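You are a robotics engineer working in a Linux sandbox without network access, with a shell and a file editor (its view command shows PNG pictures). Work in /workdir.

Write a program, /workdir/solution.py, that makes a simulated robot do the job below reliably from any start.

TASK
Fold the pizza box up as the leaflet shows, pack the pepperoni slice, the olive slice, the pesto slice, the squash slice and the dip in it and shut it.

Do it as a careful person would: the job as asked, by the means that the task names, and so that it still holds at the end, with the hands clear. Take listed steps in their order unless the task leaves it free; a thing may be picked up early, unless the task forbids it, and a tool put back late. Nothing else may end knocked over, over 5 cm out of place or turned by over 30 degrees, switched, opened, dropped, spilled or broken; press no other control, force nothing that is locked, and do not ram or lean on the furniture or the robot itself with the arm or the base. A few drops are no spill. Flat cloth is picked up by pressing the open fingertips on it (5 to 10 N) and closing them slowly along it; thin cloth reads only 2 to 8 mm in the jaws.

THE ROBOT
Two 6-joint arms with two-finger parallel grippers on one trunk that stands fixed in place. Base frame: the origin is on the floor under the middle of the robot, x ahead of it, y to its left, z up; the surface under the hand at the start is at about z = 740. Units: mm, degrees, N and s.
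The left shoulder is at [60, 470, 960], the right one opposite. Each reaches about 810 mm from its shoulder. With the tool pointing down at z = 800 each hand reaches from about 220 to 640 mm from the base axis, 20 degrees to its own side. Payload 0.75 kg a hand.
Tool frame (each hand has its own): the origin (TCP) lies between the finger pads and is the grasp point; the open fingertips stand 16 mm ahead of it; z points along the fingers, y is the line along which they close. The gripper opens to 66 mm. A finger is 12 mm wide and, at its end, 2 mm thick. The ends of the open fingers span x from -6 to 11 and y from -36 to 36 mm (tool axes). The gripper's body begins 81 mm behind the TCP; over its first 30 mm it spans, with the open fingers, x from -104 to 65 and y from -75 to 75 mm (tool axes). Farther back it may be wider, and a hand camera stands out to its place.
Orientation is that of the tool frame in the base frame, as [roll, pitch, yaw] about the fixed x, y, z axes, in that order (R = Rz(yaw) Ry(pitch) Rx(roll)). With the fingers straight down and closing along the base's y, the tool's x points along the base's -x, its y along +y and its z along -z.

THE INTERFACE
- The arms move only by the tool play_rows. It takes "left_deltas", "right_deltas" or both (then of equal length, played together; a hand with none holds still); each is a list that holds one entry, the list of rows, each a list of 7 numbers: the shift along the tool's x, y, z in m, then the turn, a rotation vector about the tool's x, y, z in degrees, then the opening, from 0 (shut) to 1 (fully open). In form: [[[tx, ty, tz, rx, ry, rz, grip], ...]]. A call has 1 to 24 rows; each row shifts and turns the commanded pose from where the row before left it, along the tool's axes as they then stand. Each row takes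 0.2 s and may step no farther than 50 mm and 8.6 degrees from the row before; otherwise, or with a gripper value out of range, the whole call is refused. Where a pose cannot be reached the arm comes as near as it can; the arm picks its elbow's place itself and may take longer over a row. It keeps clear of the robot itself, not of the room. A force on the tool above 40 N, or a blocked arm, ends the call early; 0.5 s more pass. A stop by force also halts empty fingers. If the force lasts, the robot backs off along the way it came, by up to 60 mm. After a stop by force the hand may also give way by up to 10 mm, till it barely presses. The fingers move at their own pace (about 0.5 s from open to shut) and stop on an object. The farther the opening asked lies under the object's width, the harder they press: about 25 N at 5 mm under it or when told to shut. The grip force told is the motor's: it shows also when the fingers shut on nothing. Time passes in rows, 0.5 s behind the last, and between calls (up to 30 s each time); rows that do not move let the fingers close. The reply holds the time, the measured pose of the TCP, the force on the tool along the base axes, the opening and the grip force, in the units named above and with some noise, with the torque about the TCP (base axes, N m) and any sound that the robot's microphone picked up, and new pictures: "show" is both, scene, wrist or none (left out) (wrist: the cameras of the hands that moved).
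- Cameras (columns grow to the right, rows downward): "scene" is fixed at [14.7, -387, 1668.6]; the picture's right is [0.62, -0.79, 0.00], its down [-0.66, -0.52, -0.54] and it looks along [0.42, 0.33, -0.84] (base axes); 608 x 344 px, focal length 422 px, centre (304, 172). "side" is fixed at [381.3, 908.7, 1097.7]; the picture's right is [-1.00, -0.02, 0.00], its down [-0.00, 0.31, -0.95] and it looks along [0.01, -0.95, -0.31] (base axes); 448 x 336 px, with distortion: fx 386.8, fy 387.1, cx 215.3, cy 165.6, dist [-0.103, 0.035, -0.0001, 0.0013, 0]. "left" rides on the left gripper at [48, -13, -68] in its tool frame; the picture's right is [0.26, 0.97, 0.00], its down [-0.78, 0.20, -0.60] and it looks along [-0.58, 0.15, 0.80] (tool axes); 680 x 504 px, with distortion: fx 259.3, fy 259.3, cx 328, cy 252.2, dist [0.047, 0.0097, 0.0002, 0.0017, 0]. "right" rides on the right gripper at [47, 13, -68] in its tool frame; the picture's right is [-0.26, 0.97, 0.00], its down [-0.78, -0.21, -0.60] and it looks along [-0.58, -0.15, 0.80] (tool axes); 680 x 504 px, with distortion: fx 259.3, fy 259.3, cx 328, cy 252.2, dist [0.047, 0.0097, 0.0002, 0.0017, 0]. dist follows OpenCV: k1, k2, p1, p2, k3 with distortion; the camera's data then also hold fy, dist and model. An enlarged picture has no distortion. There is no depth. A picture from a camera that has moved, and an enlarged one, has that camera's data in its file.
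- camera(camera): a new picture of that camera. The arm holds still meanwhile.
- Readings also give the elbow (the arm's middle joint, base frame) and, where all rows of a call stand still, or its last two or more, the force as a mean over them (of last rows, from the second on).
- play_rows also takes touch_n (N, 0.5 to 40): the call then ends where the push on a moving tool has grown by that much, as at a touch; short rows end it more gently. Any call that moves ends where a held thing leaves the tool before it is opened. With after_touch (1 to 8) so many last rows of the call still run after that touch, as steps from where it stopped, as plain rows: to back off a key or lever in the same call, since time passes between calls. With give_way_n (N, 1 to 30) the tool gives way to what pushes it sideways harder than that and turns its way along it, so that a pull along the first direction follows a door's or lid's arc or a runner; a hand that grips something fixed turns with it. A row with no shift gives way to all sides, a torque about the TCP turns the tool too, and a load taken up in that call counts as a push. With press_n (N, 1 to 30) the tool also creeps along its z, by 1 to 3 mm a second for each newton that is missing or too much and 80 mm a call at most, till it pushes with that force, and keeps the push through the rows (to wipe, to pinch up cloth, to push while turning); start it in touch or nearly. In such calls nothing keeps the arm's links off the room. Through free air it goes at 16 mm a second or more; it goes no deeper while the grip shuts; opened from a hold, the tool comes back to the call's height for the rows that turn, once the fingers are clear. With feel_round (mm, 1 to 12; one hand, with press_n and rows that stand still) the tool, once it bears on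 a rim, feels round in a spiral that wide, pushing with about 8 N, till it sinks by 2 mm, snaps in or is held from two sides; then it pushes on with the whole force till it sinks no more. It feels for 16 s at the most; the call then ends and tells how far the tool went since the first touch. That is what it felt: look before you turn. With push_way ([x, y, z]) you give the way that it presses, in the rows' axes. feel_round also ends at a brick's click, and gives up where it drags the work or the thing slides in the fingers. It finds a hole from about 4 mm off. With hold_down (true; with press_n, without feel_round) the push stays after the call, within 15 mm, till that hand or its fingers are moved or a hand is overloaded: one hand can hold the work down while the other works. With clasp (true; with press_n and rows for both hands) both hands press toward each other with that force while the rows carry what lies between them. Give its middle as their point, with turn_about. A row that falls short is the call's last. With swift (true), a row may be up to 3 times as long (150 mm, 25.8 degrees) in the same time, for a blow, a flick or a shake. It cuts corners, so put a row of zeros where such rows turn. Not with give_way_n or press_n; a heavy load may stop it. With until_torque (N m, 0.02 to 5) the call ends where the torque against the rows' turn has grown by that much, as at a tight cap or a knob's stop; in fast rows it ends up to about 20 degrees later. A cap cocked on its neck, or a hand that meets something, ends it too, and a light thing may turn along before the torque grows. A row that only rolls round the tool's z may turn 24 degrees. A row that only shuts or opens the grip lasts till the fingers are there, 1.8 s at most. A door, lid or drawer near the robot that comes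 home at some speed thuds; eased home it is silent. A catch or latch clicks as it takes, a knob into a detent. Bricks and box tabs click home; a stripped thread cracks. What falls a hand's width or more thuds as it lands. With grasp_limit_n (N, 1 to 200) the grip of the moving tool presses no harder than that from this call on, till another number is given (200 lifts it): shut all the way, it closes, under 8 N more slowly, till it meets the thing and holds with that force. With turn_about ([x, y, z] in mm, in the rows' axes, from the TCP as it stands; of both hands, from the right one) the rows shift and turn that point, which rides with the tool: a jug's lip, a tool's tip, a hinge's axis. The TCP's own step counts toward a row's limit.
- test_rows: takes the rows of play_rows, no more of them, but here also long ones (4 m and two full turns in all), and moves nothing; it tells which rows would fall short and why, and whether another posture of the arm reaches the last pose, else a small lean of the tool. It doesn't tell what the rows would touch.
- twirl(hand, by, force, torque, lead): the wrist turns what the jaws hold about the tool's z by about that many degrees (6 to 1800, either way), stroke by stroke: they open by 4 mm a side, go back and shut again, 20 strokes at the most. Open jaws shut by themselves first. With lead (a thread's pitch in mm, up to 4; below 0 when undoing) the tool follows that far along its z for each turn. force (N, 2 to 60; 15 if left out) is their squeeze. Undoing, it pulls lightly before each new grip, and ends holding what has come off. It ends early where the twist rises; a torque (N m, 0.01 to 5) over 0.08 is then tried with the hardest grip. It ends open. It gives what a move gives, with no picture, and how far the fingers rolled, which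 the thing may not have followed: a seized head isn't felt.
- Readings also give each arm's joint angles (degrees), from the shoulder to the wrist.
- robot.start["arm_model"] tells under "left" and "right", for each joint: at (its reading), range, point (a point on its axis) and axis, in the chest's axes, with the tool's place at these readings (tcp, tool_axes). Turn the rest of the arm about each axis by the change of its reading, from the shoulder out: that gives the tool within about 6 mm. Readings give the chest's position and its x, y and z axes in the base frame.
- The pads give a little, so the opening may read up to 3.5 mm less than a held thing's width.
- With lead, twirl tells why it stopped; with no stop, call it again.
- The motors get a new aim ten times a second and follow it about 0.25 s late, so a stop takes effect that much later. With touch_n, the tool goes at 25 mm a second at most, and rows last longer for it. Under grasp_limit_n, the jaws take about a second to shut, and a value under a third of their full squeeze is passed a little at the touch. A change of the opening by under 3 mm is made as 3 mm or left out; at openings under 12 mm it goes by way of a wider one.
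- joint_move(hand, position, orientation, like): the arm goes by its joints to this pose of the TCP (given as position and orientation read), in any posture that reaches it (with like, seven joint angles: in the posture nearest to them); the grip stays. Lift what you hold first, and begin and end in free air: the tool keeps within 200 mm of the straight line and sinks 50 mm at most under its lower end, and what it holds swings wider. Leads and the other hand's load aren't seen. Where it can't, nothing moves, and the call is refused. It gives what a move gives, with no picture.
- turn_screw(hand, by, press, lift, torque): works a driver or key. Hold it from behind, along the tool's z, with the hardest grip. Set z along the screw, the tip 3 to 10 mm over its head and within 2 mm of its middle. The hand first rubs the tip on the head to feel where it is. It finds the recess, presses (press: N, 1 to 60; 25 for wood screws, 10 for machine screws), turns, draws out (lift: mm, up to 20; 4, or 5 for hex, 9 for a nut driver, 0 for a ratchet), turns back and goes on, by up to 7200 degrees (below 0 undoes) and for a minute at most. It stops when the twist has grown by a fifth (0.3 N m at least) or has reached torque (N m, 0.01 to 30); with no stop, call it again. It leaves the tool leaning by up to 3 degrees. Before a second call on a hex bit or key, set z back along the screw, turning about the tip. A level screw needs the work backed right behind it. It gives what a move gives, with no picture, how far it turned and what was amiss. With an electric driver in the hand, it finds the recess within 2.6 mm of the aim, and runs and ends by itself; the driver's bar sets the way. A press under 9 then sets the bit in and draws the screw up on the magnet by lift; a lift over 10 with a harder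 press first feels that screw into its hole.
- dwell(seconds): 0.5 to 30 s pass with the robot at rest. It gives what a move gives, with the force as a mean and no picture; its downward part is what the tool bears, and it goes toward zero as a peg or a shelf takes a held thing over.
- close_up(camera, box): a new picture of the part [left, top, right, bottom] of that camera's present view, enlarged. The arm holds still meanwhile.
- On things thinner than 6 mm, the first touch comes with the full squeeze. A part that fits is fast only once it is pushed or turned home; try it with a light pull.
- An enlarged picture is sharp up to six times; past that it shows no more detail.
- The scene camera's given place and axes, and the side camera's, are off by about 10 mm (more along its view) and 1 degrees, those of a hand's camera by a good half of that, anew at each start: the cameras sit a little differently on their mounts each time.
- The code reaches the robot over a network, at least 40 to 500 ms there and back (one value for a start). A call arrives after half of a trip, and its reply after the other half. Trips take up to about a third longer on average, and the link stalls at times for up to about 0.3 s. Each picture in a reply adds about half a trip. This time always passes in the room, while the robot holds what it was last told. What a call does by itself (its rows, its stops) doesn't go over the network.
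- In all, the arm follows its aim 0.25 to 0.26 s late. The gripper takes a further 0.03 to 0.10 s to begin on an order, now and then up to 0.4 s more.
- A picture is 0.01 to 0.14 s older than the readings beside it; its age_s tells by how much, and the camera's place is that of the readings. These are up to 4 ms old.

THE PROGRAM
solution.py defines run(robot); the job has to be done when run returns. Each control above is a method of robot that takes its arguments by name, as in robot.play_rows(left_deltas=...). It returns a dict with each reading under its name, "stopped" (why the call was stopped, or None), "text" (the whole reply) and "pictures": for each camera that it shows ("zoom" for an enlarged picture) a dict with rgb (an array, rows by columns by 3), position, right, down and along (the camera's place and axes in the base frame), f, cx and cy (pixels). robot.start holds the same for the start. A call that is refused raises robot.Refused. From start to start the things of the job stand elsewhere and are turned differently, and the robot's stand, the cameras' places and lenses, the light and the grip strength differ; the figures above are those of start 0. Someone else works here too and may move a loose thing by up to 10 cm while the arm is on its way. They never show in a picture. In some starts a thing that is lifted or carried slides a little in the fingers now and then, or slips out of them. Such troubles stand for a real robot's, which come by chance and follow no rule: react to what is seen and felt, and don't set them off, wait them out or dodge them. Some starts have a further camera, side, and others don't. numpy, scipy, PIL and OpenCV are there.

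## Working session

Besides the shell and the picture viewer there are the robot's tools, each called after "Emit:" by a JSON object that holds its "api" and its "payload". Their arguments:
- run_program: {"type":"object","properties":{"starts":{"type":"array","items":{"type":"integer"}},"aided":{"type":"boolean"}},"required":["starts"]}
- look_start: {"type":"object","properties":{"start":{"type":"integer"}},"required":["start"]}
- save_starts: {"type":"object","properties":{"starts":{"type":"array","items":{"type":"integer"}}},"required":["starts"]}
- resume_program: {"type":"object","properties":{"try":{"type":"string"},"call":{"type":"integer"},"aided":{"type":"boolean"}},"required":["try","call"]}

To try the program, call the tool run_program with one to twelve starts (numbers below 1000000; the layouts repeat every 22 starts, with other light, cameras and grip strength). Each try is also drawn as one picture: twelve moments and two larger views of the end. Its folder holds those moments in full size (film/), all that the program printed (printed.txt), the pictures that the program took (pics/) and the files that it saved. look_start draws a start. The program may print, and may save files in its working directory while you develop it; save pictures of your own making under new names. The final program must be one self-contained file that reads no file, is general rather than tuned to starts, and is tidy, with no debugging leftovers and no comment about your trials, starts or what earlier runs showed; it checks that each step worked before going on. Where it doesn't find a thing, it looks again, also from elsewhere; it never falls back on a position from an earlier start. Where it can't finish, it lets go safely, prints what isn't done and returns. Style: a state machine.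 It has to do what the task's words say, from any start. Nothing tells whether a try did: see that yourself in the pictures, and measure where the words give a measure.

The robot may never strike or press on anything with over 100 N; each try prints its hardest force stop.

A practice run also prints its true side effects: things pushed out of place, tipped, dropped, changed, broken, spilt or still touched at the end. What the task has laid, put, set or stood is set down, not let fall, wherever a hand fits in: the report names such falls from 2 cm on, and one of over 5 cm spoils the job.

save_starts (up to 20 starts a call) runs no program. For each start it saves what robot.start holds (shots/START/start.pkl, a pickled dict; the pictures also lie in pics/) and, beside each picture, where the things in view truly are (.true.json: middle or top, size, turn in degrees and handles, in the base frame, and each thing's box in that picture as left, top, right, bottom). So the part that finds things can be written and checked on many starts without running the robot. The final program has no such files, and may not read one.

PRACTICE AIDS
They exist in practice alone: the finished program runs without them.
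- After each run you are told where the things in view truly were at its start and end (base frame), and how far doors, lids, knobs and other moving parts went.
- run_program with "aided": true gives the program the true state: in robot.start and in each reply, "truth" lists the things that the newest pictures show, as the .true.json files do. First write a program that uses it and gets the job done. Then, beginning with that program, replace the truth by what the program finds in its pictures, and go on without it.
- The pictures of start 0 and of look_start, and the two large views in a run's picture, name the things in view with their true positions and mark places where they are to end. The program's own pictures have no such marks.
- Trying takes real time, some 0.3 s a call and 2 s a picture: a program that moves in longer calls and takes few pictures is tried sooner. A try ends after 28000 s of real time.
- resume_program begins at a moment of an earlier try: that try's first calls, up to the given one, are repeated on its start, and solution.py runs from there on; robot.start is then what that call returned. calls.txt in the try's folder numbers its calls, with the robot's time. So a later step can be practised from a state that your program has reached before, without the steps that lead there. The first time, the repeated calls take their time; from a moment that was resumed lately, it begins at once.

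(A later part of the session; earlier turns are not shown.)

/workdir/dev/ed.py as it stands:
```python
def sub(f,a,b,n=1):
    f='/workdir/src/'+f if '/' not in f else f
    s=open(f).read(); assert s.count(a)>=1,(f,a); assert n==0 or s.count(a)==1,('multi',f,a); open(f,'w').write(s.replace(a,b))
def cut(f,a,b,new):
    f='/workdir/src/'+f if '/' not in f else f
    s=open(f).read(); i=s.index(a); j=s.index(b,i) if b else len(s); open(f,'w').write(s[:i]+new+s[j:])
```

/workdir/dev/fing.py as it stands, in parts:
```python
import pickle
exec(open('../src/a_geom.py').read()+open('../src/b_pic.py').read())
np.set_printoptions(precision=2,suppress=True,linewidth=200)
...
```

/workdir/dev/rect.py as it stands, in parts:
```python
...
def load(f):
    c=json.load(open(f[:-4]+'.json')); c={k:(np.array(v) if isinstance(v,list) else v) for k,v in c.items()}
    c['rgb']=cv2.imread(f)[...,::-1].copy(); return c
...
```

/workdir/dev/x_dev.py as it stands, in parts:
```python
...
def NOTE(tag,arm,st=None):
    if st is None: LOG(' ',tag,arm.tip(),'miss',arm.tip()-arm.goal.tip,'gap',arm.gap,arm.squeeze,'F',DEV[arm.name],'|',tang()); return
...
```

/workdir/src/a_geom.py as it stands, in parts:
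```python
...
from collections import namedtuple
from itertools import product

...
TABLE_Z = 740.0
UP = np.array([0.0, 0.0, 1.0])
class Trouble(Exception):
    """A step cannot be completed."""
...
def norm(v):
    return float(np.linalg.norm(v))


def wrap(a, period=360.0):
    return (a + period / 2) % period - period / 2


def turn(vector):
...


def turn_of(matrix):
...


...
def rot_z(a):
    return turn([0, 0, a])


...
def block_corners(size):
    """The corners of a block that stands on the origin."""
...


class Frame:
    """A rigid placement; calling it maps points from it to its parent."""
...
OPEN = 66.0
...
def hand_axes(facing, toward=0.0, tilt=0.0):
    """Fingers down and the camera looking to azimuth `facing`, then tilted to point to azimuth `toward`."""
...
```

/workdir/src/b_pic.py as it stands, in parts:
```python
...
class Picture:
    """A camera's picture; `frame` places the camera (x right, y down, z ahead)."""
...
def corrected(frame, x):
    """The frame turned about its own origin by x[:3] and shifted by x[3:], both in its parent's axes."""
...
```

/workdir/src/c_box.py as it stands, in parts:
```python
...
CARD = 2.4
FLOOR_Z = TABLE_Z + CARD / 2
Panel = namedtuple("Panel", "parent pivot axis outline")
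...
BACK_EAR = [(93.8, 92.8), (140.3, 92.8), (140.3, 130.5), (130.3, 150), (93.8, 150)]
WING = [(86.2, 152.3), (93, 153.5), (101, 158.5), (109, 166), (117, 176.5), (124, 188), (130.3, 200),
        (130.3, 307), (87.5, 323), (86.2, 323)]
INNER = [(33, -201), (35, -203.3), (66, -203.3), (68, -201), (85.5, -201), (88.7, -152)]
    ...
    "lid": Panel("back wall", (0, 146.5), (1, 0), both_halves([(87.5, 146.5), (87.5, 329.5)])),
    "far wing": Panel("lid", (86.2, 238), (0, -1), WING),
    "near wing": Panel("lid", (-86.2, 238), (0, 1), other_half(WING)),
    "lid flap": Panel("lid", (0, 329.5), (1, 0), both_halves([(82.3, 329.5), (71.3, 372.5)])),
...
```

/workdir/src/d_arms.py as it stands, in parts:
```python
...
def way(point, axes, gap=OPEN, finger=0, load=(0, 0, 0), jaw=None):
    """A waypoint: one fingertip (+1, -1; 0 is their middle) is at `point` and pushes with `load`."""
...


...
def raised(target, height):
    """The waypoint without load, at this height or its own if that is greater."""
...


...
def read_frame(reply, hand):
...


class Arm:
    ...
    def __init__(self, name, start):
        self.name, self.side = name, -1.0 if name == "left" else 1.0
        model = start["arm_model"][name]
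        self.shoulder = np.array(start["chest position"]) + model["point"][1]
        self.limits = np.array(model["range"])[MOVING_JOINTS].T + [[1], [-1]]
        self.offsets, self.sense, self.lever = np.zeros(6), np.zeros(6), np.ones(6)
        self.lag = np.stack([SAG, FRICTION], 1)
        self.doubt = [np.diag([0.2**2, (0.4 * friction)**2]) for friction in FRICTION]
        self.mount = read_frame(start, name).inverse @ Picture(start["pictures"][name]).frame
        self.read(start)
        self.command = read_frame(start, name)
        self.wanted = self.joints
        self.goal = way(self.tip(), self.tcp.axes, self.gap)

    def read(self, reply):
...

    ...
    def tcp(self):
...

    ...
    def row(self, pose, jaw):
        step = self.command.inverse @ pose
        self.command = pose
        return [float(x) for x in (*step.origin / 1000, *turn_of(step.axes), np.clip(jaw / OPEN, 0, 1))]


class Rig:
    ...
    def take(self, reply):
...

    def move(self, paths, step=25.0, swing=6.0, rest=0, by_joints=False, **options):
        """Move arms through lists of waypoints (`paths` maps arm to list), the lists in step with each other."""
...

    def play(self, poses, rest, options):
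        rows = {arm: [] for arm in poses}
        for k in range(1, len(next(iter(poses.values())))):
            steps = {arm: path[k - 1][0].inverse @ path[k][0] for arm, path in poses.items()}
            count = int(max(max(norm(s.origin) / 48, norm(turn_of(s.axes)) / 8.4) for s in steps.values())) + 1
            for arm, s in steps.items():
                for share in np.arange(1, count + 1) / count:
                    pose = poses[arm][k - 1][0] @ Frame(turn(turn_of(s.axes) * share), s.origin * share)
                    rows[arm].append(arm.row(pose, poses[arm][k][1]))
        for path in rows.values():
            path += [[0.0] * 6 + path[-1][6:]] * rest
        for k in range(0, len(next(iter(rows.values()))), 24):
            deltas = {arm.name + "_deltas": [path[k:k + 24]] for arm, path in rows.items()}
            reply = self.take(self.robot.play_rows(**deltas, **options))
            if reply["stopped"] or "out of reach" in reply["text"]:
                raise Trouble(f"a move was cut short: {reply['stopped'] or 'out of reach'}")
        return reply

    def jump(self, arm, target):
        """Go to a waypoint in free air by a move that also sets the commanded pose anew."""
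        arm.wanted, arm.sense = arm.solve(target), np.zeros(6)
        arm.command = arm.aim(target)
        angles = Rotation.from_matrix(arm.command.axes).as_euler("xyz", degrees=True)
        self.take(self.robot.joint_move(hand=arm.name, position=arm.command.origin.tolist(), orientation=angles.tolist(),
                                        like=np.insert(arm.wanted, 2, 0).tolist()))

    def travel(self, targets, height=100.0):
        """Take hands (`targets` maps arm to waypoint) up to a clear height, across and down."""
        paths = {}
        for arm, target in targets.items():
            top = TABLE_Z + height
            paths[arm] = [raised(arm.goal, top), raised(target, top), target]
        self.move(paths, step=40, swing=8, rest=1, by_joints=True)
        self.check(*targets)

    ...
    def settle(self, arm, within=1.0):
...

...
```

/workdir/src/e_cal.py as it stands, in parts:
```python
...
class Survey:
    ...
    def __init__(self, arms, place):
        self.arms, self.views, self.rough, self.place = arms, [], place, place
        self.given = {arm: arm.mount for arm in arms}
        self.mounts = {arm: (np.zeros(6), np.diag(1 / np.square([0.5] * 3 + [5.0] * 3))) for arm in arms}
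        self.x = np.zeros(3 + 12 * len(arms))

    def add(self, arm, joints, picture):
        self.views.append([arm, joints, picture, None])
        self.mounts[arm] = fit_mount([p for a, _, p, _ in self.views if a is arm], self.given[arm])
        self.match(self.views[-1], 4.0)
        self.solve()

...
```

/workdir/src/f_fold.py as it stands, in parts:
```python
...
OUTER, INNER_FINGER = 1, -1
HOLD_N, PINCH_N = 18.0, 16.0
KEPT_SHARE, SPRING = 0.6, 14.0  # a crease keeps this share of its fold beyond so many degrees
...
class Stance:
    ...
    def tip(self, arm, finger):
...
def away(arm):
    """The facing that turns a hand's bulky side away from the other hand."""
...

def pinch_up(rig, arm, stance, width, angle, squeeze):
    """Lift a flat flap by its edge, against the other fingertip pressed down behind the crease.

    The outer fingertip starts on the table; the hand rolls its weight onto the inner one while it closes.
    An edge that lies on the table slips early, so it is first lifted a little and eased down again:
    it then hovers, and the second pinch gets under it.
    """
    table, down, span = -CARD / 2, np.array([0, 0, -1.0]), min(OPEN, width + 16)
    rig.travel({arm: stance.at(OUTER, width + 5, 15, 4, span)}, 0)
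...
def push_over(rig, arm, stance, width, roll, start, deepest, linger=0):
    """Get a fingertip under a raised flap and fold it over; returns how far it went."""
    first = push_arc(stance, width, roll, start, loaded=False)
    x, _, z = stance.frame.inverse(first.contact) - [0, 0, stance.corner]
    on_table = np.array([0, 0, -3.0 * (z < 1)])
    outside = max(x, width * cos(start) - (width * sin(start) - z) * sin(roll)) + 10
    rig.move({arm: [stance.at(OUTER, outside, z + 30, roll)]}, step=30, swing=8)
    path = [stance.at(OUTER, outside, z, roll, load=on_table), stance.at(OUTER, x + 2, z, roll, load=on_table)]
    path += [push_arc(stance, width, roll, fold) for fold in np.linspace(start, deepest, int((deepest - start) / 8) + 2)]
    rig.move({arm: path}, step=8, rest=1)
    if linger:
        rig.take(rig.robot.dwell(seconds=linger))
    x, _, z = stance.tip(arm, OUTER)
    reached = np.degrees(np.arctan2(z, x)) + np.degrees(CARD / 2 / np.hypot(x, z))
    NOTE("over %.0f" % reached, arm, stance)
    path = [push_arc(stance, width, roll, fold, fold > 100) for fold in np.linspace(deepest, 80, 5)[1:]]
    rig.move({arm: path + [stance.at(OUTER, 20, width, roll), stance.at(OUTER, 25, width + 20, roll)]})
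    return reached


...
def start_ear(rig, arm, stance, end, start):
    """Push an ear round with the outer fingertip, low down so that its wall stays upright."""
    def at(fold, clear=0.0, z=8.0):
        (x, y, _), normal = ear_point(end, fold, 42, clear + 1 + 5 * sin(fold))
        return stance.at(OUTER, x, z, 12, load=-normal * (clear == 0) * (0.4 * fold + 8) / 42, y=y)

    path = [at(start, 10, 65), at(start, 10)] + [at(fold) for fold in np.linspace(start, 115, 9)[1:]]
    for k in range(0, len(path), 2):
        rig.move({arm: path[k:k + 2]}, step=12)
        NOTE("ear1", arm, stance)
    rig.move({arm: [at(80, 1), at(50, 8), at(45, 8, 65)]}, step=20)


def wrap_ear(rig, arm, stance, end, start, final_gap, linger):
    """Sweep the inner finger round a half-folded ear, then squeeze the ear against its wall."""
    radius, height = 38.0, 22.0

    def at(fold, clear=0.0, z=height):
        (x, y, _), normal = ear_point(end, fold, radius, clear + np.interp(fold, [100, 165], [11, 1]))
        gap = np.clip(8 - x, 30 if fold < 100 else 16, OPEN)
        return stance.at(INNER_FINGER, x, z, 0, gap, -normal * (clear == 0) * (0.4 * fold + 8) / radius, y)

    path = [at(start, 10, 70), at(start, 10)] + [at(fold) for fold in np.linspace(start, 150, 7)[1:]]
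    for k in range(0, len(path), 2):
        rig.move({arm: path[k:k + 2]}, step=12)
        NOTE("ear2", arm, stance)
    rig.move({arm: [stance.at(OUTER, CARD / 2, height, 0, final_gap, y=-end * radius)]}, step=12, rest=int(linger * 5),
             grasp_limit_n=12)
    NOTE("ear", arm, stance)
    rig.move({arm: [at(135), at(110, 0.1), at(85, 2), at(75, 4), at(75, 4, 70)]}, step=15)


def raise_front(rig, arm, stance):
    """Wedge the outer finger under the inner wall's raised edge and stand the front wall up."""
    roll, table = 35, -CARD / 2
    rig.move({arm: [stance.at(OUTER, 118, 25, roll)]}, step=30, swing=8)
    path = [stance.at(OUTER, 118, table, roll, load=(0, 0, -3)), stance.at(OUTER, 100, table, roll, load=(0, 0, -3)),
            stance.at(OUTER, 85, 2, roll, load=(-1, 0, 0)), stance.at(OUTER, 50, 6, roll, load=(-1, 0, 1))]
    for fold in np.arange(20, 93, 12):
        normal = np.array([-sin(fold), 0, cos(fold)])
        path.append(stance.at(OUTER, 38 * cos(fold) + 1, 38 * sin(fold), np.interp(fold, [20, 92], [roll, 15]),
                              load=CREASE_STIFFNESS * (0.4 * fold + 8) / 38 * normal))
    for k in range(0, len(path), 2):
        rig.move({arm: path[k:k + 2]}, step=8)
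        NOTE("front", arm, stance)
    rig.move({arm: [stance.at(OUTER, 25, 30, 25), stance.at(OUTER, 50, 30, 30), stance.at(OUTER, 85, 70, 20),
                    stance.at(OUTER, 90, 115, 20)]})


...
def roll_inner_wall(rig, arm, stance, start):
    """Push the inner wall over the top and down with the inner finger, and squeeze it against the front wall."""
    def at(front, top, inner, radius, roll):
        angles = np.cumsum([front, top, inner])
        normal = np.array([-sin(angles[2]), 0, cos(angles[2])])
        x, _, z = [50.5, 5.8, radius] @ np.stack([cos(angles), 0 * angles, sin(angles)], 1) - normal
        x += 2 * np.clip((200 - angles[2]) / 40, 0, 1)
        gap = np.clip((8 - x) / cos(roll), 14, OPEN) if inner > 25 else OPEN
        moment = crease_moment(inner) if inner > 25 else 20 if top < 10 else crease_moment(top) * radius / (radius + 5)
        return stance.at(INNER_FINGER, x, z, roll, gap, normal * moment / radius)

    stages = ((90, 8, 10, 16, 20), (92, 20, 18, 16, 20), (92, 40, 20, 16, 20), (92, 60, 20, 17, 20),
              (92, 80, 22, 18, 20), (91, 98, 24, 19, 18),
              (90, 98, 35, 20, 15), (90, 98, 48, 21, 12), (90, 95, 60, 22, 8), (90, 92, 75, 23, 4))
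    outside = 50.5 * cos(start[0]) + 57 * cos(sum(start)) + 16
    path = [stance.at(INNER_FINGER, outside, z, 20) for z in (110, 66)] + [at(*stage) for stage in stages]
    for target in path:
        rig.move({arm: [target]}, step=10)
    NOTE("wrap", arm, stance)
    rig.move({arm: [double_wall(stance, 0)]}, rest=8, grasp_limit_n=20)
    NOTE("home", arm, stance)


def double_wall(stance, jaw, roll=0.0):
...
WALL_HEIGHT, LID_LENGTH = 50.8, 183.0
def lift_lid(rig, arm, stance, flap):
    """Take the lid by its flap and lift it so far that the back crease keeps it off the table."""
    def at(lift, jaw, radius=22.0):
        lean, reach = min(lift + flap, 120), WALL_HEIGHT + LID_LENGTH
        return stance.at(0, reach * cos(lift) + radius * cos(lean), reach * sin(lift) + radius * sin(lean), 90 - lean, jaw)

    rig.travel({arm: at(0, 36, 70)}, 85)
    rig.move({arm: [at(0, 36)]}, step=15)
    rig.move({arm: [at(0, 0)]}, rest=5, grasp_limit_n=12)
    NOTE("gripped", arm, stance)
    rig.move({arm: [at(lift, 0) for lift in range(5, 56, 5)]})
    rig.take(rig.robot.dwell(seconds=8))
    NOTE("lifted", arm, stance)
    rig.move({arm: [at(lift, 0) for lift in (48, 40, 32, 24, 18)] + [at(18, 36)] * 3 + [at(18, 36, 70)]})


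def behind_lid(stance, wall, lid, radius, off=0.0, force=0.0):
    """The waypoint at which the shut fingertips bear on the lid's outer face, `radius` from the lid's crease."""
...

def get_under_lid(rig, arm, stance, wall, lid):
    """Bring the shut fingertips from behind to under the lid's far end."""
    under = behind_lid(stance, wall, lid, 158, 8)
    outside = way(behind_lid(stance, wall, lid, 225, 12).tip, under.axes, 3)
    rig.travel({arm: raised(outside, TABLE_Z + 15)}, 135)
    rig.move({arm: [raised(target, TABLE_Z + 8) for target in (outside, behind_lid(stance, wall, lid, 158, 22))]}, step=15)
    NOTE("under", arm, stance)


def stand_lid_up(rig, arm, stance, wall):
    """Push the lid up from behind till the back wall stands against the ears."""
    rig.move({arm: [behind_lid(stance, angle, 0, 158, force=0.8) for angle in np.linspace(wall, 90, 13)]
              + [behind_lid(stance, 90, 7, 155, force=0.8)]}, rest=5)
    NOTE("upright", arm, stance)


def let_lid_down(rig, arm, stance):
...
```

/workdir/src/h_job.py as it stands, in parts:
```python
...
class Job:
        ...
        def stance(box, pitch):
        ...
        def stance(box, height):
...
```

View /tmp/m.png

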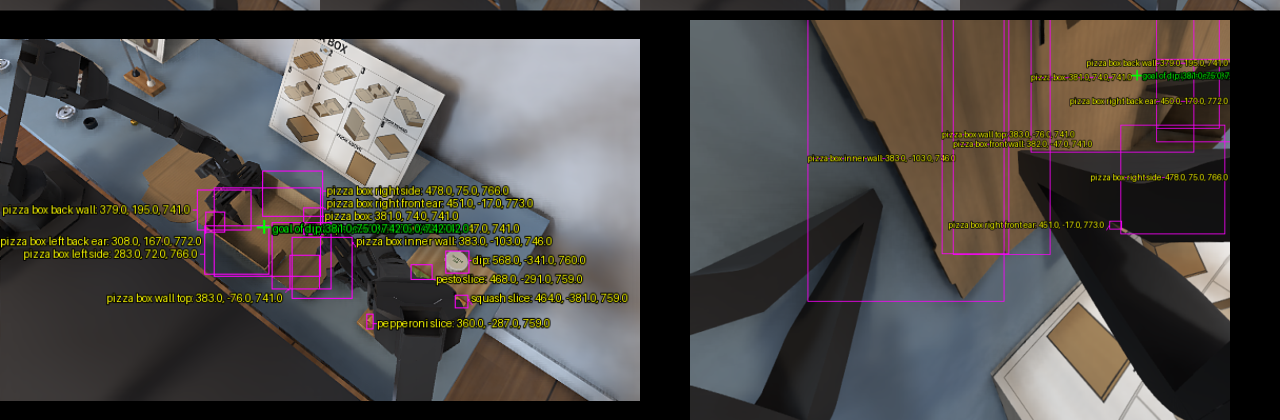

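```bash
cd /workdir/dev; cp -r ../src /tmp/src_57
python3 - <<'P'
from ed import *
# ---- arms
sub('d_arms.py','''        self.mount = read_frame(start, name).inverse @ Picture(start["pictures"][name]).frame
        self.read(start)
        self.command = read_frame(start, name)
        self.wanted = self.joints
        self.goal = way(self.tip(), self.tcp.axes, self.gap)
''','''        self.mount = self.given_mount = read_frame(start, name).inverse @ Picture(start["pictures"][name]).frame
        self.command = read_frame(start, name)
        self.read(start)
        self.stay()

    def stay(self):
        """Plan on from where the hand now is."""
        self.wanted, self.goal = self.joints, way(self.tip(), self.tcp.axes, self.gap)
''')
cut('d_arms.py','    def play(self','    def jump(','''    def play(self, poses, rest, options):
        """Send each arm's list of (pose, jaw) as rows of a permitted size."""
        rows = {arm: [] for arm in poses}
        for k in range(1, len(next(iter(poses.values())))):
            steps = {arm: path[k - 1][0].inverse @ path[k][0] for arm, path in poses.items()}
            count = int(max(max(norm(s.origin) / 48, norm(turn_of(s.axes)) / 8.4) for s in steps.values())) + 1
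            for arm, s in steps.items():
                rows[arm] += [(poses[arm][k - 1][0] @ Frame(turn(turn_of(s.axes) * share), s.origin * share), poses[arm][k][1])
                              for share in np.arange(1, count + 1) / count]
        rows = {arm: path + path[-1:] * rest for arm, path in rows.items()}
        for k in range(0, len(next(iter(rows.values()))), 24):
            deltas = {arm.name + "_deltas": [[arm.row(*row) for row in path[k:k + 24]]] for arm, path in rows.items()}
            reply = self.take(self.robot.play_rows(**deltas, **options))
            if reply["stopped"] or "out of reach" in reply["text"]:
                for arm in rows:
                    arm.command = read_frame(reply, arm.name) if reply["stopped"] else arm.command
                    arm.stay()
                raise Trouble(f"a move was cut short: {reply['stopped'] or 'out of reach'}")
        return reply

    def wait(self, seconds):
        self.take(self.robot.dwell(seconds=seconds))

''')
sub('d_arms.py','''        return [float(x) for x in (*step.origin / 1000, *turn_of(step.axes), np.clip(jaw / OPEN, 0, 1))]''',
'''        return [round(float(x), 9) for x in (*step.origin / 1000, *turn_of(step.axes), np.clip(jaw / OPEN, 0, 1))]''')
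sub('d_arms.py','''    def travel(self, targets''','''    def withdraw(self):
        """Let go with both hands, draw them back along their fingers and lift them."""
        for _ in range(3):
            paths = {}
            for arm in self.arms.values():
                arm.stay()
                axes, jaw = arm.goal.axes, min(OPEN, arm.gap + 20 * (arm.squeeze > 2))
                back = way(arm.tip() - 50 * axes[:, 2] * (arm.tip()[2] < TABLE_Z + 180), axes, jaw)
                paths[arm] = [arm.goal] + [way(arm.tip(), axes, jaw)] * 3 + [back, raised(back, TABLE_Z + 150)]
            with suppress(Trouble):
                self.move(paths, step=15, rest=1)
                break
        for arm in self.arms.values():
            self.jump(arm, arm.goal)

    def travel(self, targets''')
sub('a_geom.py','from itertools import product','from contextlib import suppress\nfrom itertools import product')
# ---- survey
sub('e_cal.py','''        self.given = {arm: arm.mount for arm in arms}
''','')
sub('e_cal.py','self.given[arm]','arm.given_mount',0)
# ---- folding
sub('f_fold.py','rig.take(rig.robot.dwell(seconds=linger))','rig.wait(linger)')
sub('f_fold.py','rig.take(rig.robot.dwell(seconds=8))','rig.wait(8)')
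sub('f_fold.py','''    for k in range(0, len(path), 2):
        rig.move({arm: path[k:k + 2]}, step=12)
        NOTE("ear1", arm, stance)
''','''    rig.move({arm: path}, step=12)
    NOTE("ear1", arm, stance)
''')
sub('f_fold.py','''    for k in range(0, len(path), 2):
        rig.move({arm: path[k:k + 2]}, step=12)
        NOTE("ear2", arm, stance)
    rig.move({arm: [stance.at(OUTER, CARD / 2, height, 0, final_gap, y=-end * radius)]}, step=12, rest=int(linger * 5),
             grasp_limit_n=12)
''','''    rig.move({arm: path[:4]}, step=12)
    rig.move({arm: path[4:]}, step=8)
    NOTE("ear2", arm, stance)
    rig.move({arm: [stance.at(OUTER, CARD / 2, height, 0, 15, y=-end * radius)]}, step=12, rest=5 * linger, grasp_limit_n=12)
''')
sub('f_fold.py','def wrap_ear(rig, arm, stance, end, start, final_gap, linger):','def wrap_ear(rig, arm, stance, end, start, linger):')
cut('f_fold.py','    roll, table = 35, -CARD / 2','    for fold in np.arange(20, 93, 12)','''    roll = 35
    rig.move({arm: [stance.at(OUTER, 116, 25, roll), stance.at(OUTER, 116, 8, roll)]}, step=30, swing=8, rest=1)
    rig.settle(arm)
    rig.move({arm: [stance.at(OUTER, 114, 1.5, roll), stance.at(OUTER, 98, 1.5, roll)]}, step=6)
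    NOTE("wedge", arm, stance)
    path = [stance.at(OUTER, 85, 4, roll, load=(-1, 0, 0)), stance.at(OUTER, 50, 7, roll, load=(-1, 0, 1))]
''')
sub('f_fold.py','''    for k in range(0, len(path), 2):
        rig.move({arm: path[k:k + 2]}, step=8)
        NOTE("front", arm, stance)
''','''    rig.move({arm: path}, step=8, rest=2)
    NOTE("front", arm, stance)
''')
sub('f_fold.py','''step=10)




WALL_HEIGHT''','''step=10)


WALL_HEIGHT''')
sub('f_fold.py','''def pinch_up(rig''','''def slide(rig, start, end):
    """Move the box over the table between two places, with each hand's shut fingertips pressed on it."""
    spots = {rig.left: np.array([0, 150.0, 0]), rig.right: np.array([0, -45.0, 0])}
    feet = np.vstack([spot + block_corners((180, 180, 0))[::2] for spot in spots.values()])
    middle = feet.mean(0)

    def at(arm, box, height=0.0, load=(0, 0, 0)):
        return way(box(spots[arm] + UP * (CARD / 2 + 2 + height)), hand_axes(away(arm), 70 * arm.side, 25), 3, load=load)

    def pulls(a, b):
        """Each hand's share of the table's friction on the way from one place to the next."""
        ways = b(feet) - a(feet)
        friction = TABLE_FRICTION * SLIDE_N / 4 * ways / (np.linalg.norm(ways, axis=1)[:, None] + 0.05)
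        torque = np.cross(a(feet) - a(middle), friction).sum(0)
        levers = {arm: a(spot) - a(middle) for arm, spot in spots.items()}
        return {arm: (friction.sum(0) + np.cross(torque, lever) / (lever @ lever)) / 2 for arm, lever in levers.items()}

    rig.travel({arm: at(arm, start, 60) for arm in spots})
    rig.move({arm: [at(arm, start, 6), at(arm, start), at(arm, start, load=-SLIDE_N * UP)] for arm in spots}, step=15)
    places = [corrected(start, [0, 0, share * wrap(end.yaw - start.yaw), *share * (end.origin - start.origin)])
              for share in np.linspace(0, 1, 6)]
    loads = [pulls(a, b) for a, b in zip(places, places[1:])]
    rig.move({arm: [at(arm, place, load=load[arm] - SLIDE_N * UP) for place, load in zip(places, loads[:1] + loads)]
              for arm in spots}, step=10, rest=2)
    NOTE("slid", rig.left); NOTE("slid", rig.right)
    back, front = (arm.tip() for arm in spots)
    axes = rot_z(np.degrees(np.arctan2(front[0] - back[0], back[1] - front[1])))
    rig.move({arm: [way(arm.tip() + UP * height, arm.goal.axes, 3) for height in (0, 30)] for arm in spots})
    return Frame(axes, [*((back + front) / 2 - axes @ middle)[:2], FLOOR_Z])


def pinch_up(rig''')
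sub('f_fold.py','HOLD_N, PINCH_N = 18.0, 16.0','HOLD_N, PINCH_N, SLIDE_N = 18.0, 16.0, 10.0\nTABLE_FRICTION = 0.42')
sub('f_fold.py','''def get_under_lid(rig, arm, stance, wall, lid):
    """Bring the shut fingertips from behind to under the lid's far end."""
    under = behind_lid(stance, wall, lid, 158, 8)
    outside = way(behind_lid(stance, wall, lid, 225, 12).tip, under.axes, 3)
    rig.travel({arm: raised(outside, TABLE_Z + 15)}, 135)
    rig.move({arm: [raised(target, TABLE_Z + 8) for target in (outside, behind_lid(stance, wall, lid, 158, 22))]}, step=15)
    NOTE("under", arm, stance)


def stand_lid_up(rig, arm, stance, wall):
    """Push the lid up from behind till the back wall stands against the ears."""
''','''def stand_lid_up(rig, arm, stance, wall):
    """Get the shut fingertips under the lid's far end, and push it up till the back wall stands against the ears."""
    outside, under = behind_lid(stance, wall, 0, 225, 12), behind_lid(stance, wall, 0, 158, 22)
    rig.travel({arm: raised(outside, TABLE_Z + 15)}, 135)
    rig.move({arm: [raised(target, TABLE_Z + 8) for target in (outside, under)]}, step=15)
    NOTE("under", arm, stance)
''')
sub('c_box.py','''WING = [(86.2, 152.3), (93''','''WING = [(87, 152.3), (93''')
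sub('c_box.py','(130.3, 307), (87.5, 323), (86.2, 323)]','(130.3, 307), (87.5, 323), (87, 323)]')
sub('c_box.py','Panel("lid", (86.2, 238)','Panel("lid", (87, 238)')
sub('c_box.py','Panel("lid", (-86.2, 238)','Panel("lid", (-87, 238)')
P
python3 - <<'P'
# wing hinge from the truth of flat and folded wings
import json,glob,numpy as np
us=[]
for f in glob.glob('/workdir/shots/*/pics/000_scene.true.json'):
    T={t['name']:t for t in (lambda d:d if isinstance(d,list) else d.get('things',d))(json.load(open(f)))}
    a,b=T.get('pizza box left lid wing'),T.get('pizza box right lid wing')
    if a and b: us.append(np.linalg.norm(np.subtract(a['centre'],b['centre']))/2); s=a.get('size')
print(len(us),np.mean(us),s, a)
P
```

```text
numpy/_core/fromnumeric.py:3860: RuntimeWarning: Mean of empty slice.
  return _methods._mean(a, axis=axis, dtype=dtype,
numpy/_core/_methods.py:144: RuntimeWarning: invalid value encountered in scalar divide
  ret = ret.dtype.type(ret / rcount)
Traceback (most recent call last):
  File "<stdin>", line 8, in <module>
NameError: name 's' is not defined. Did you mean: 'us'?
```

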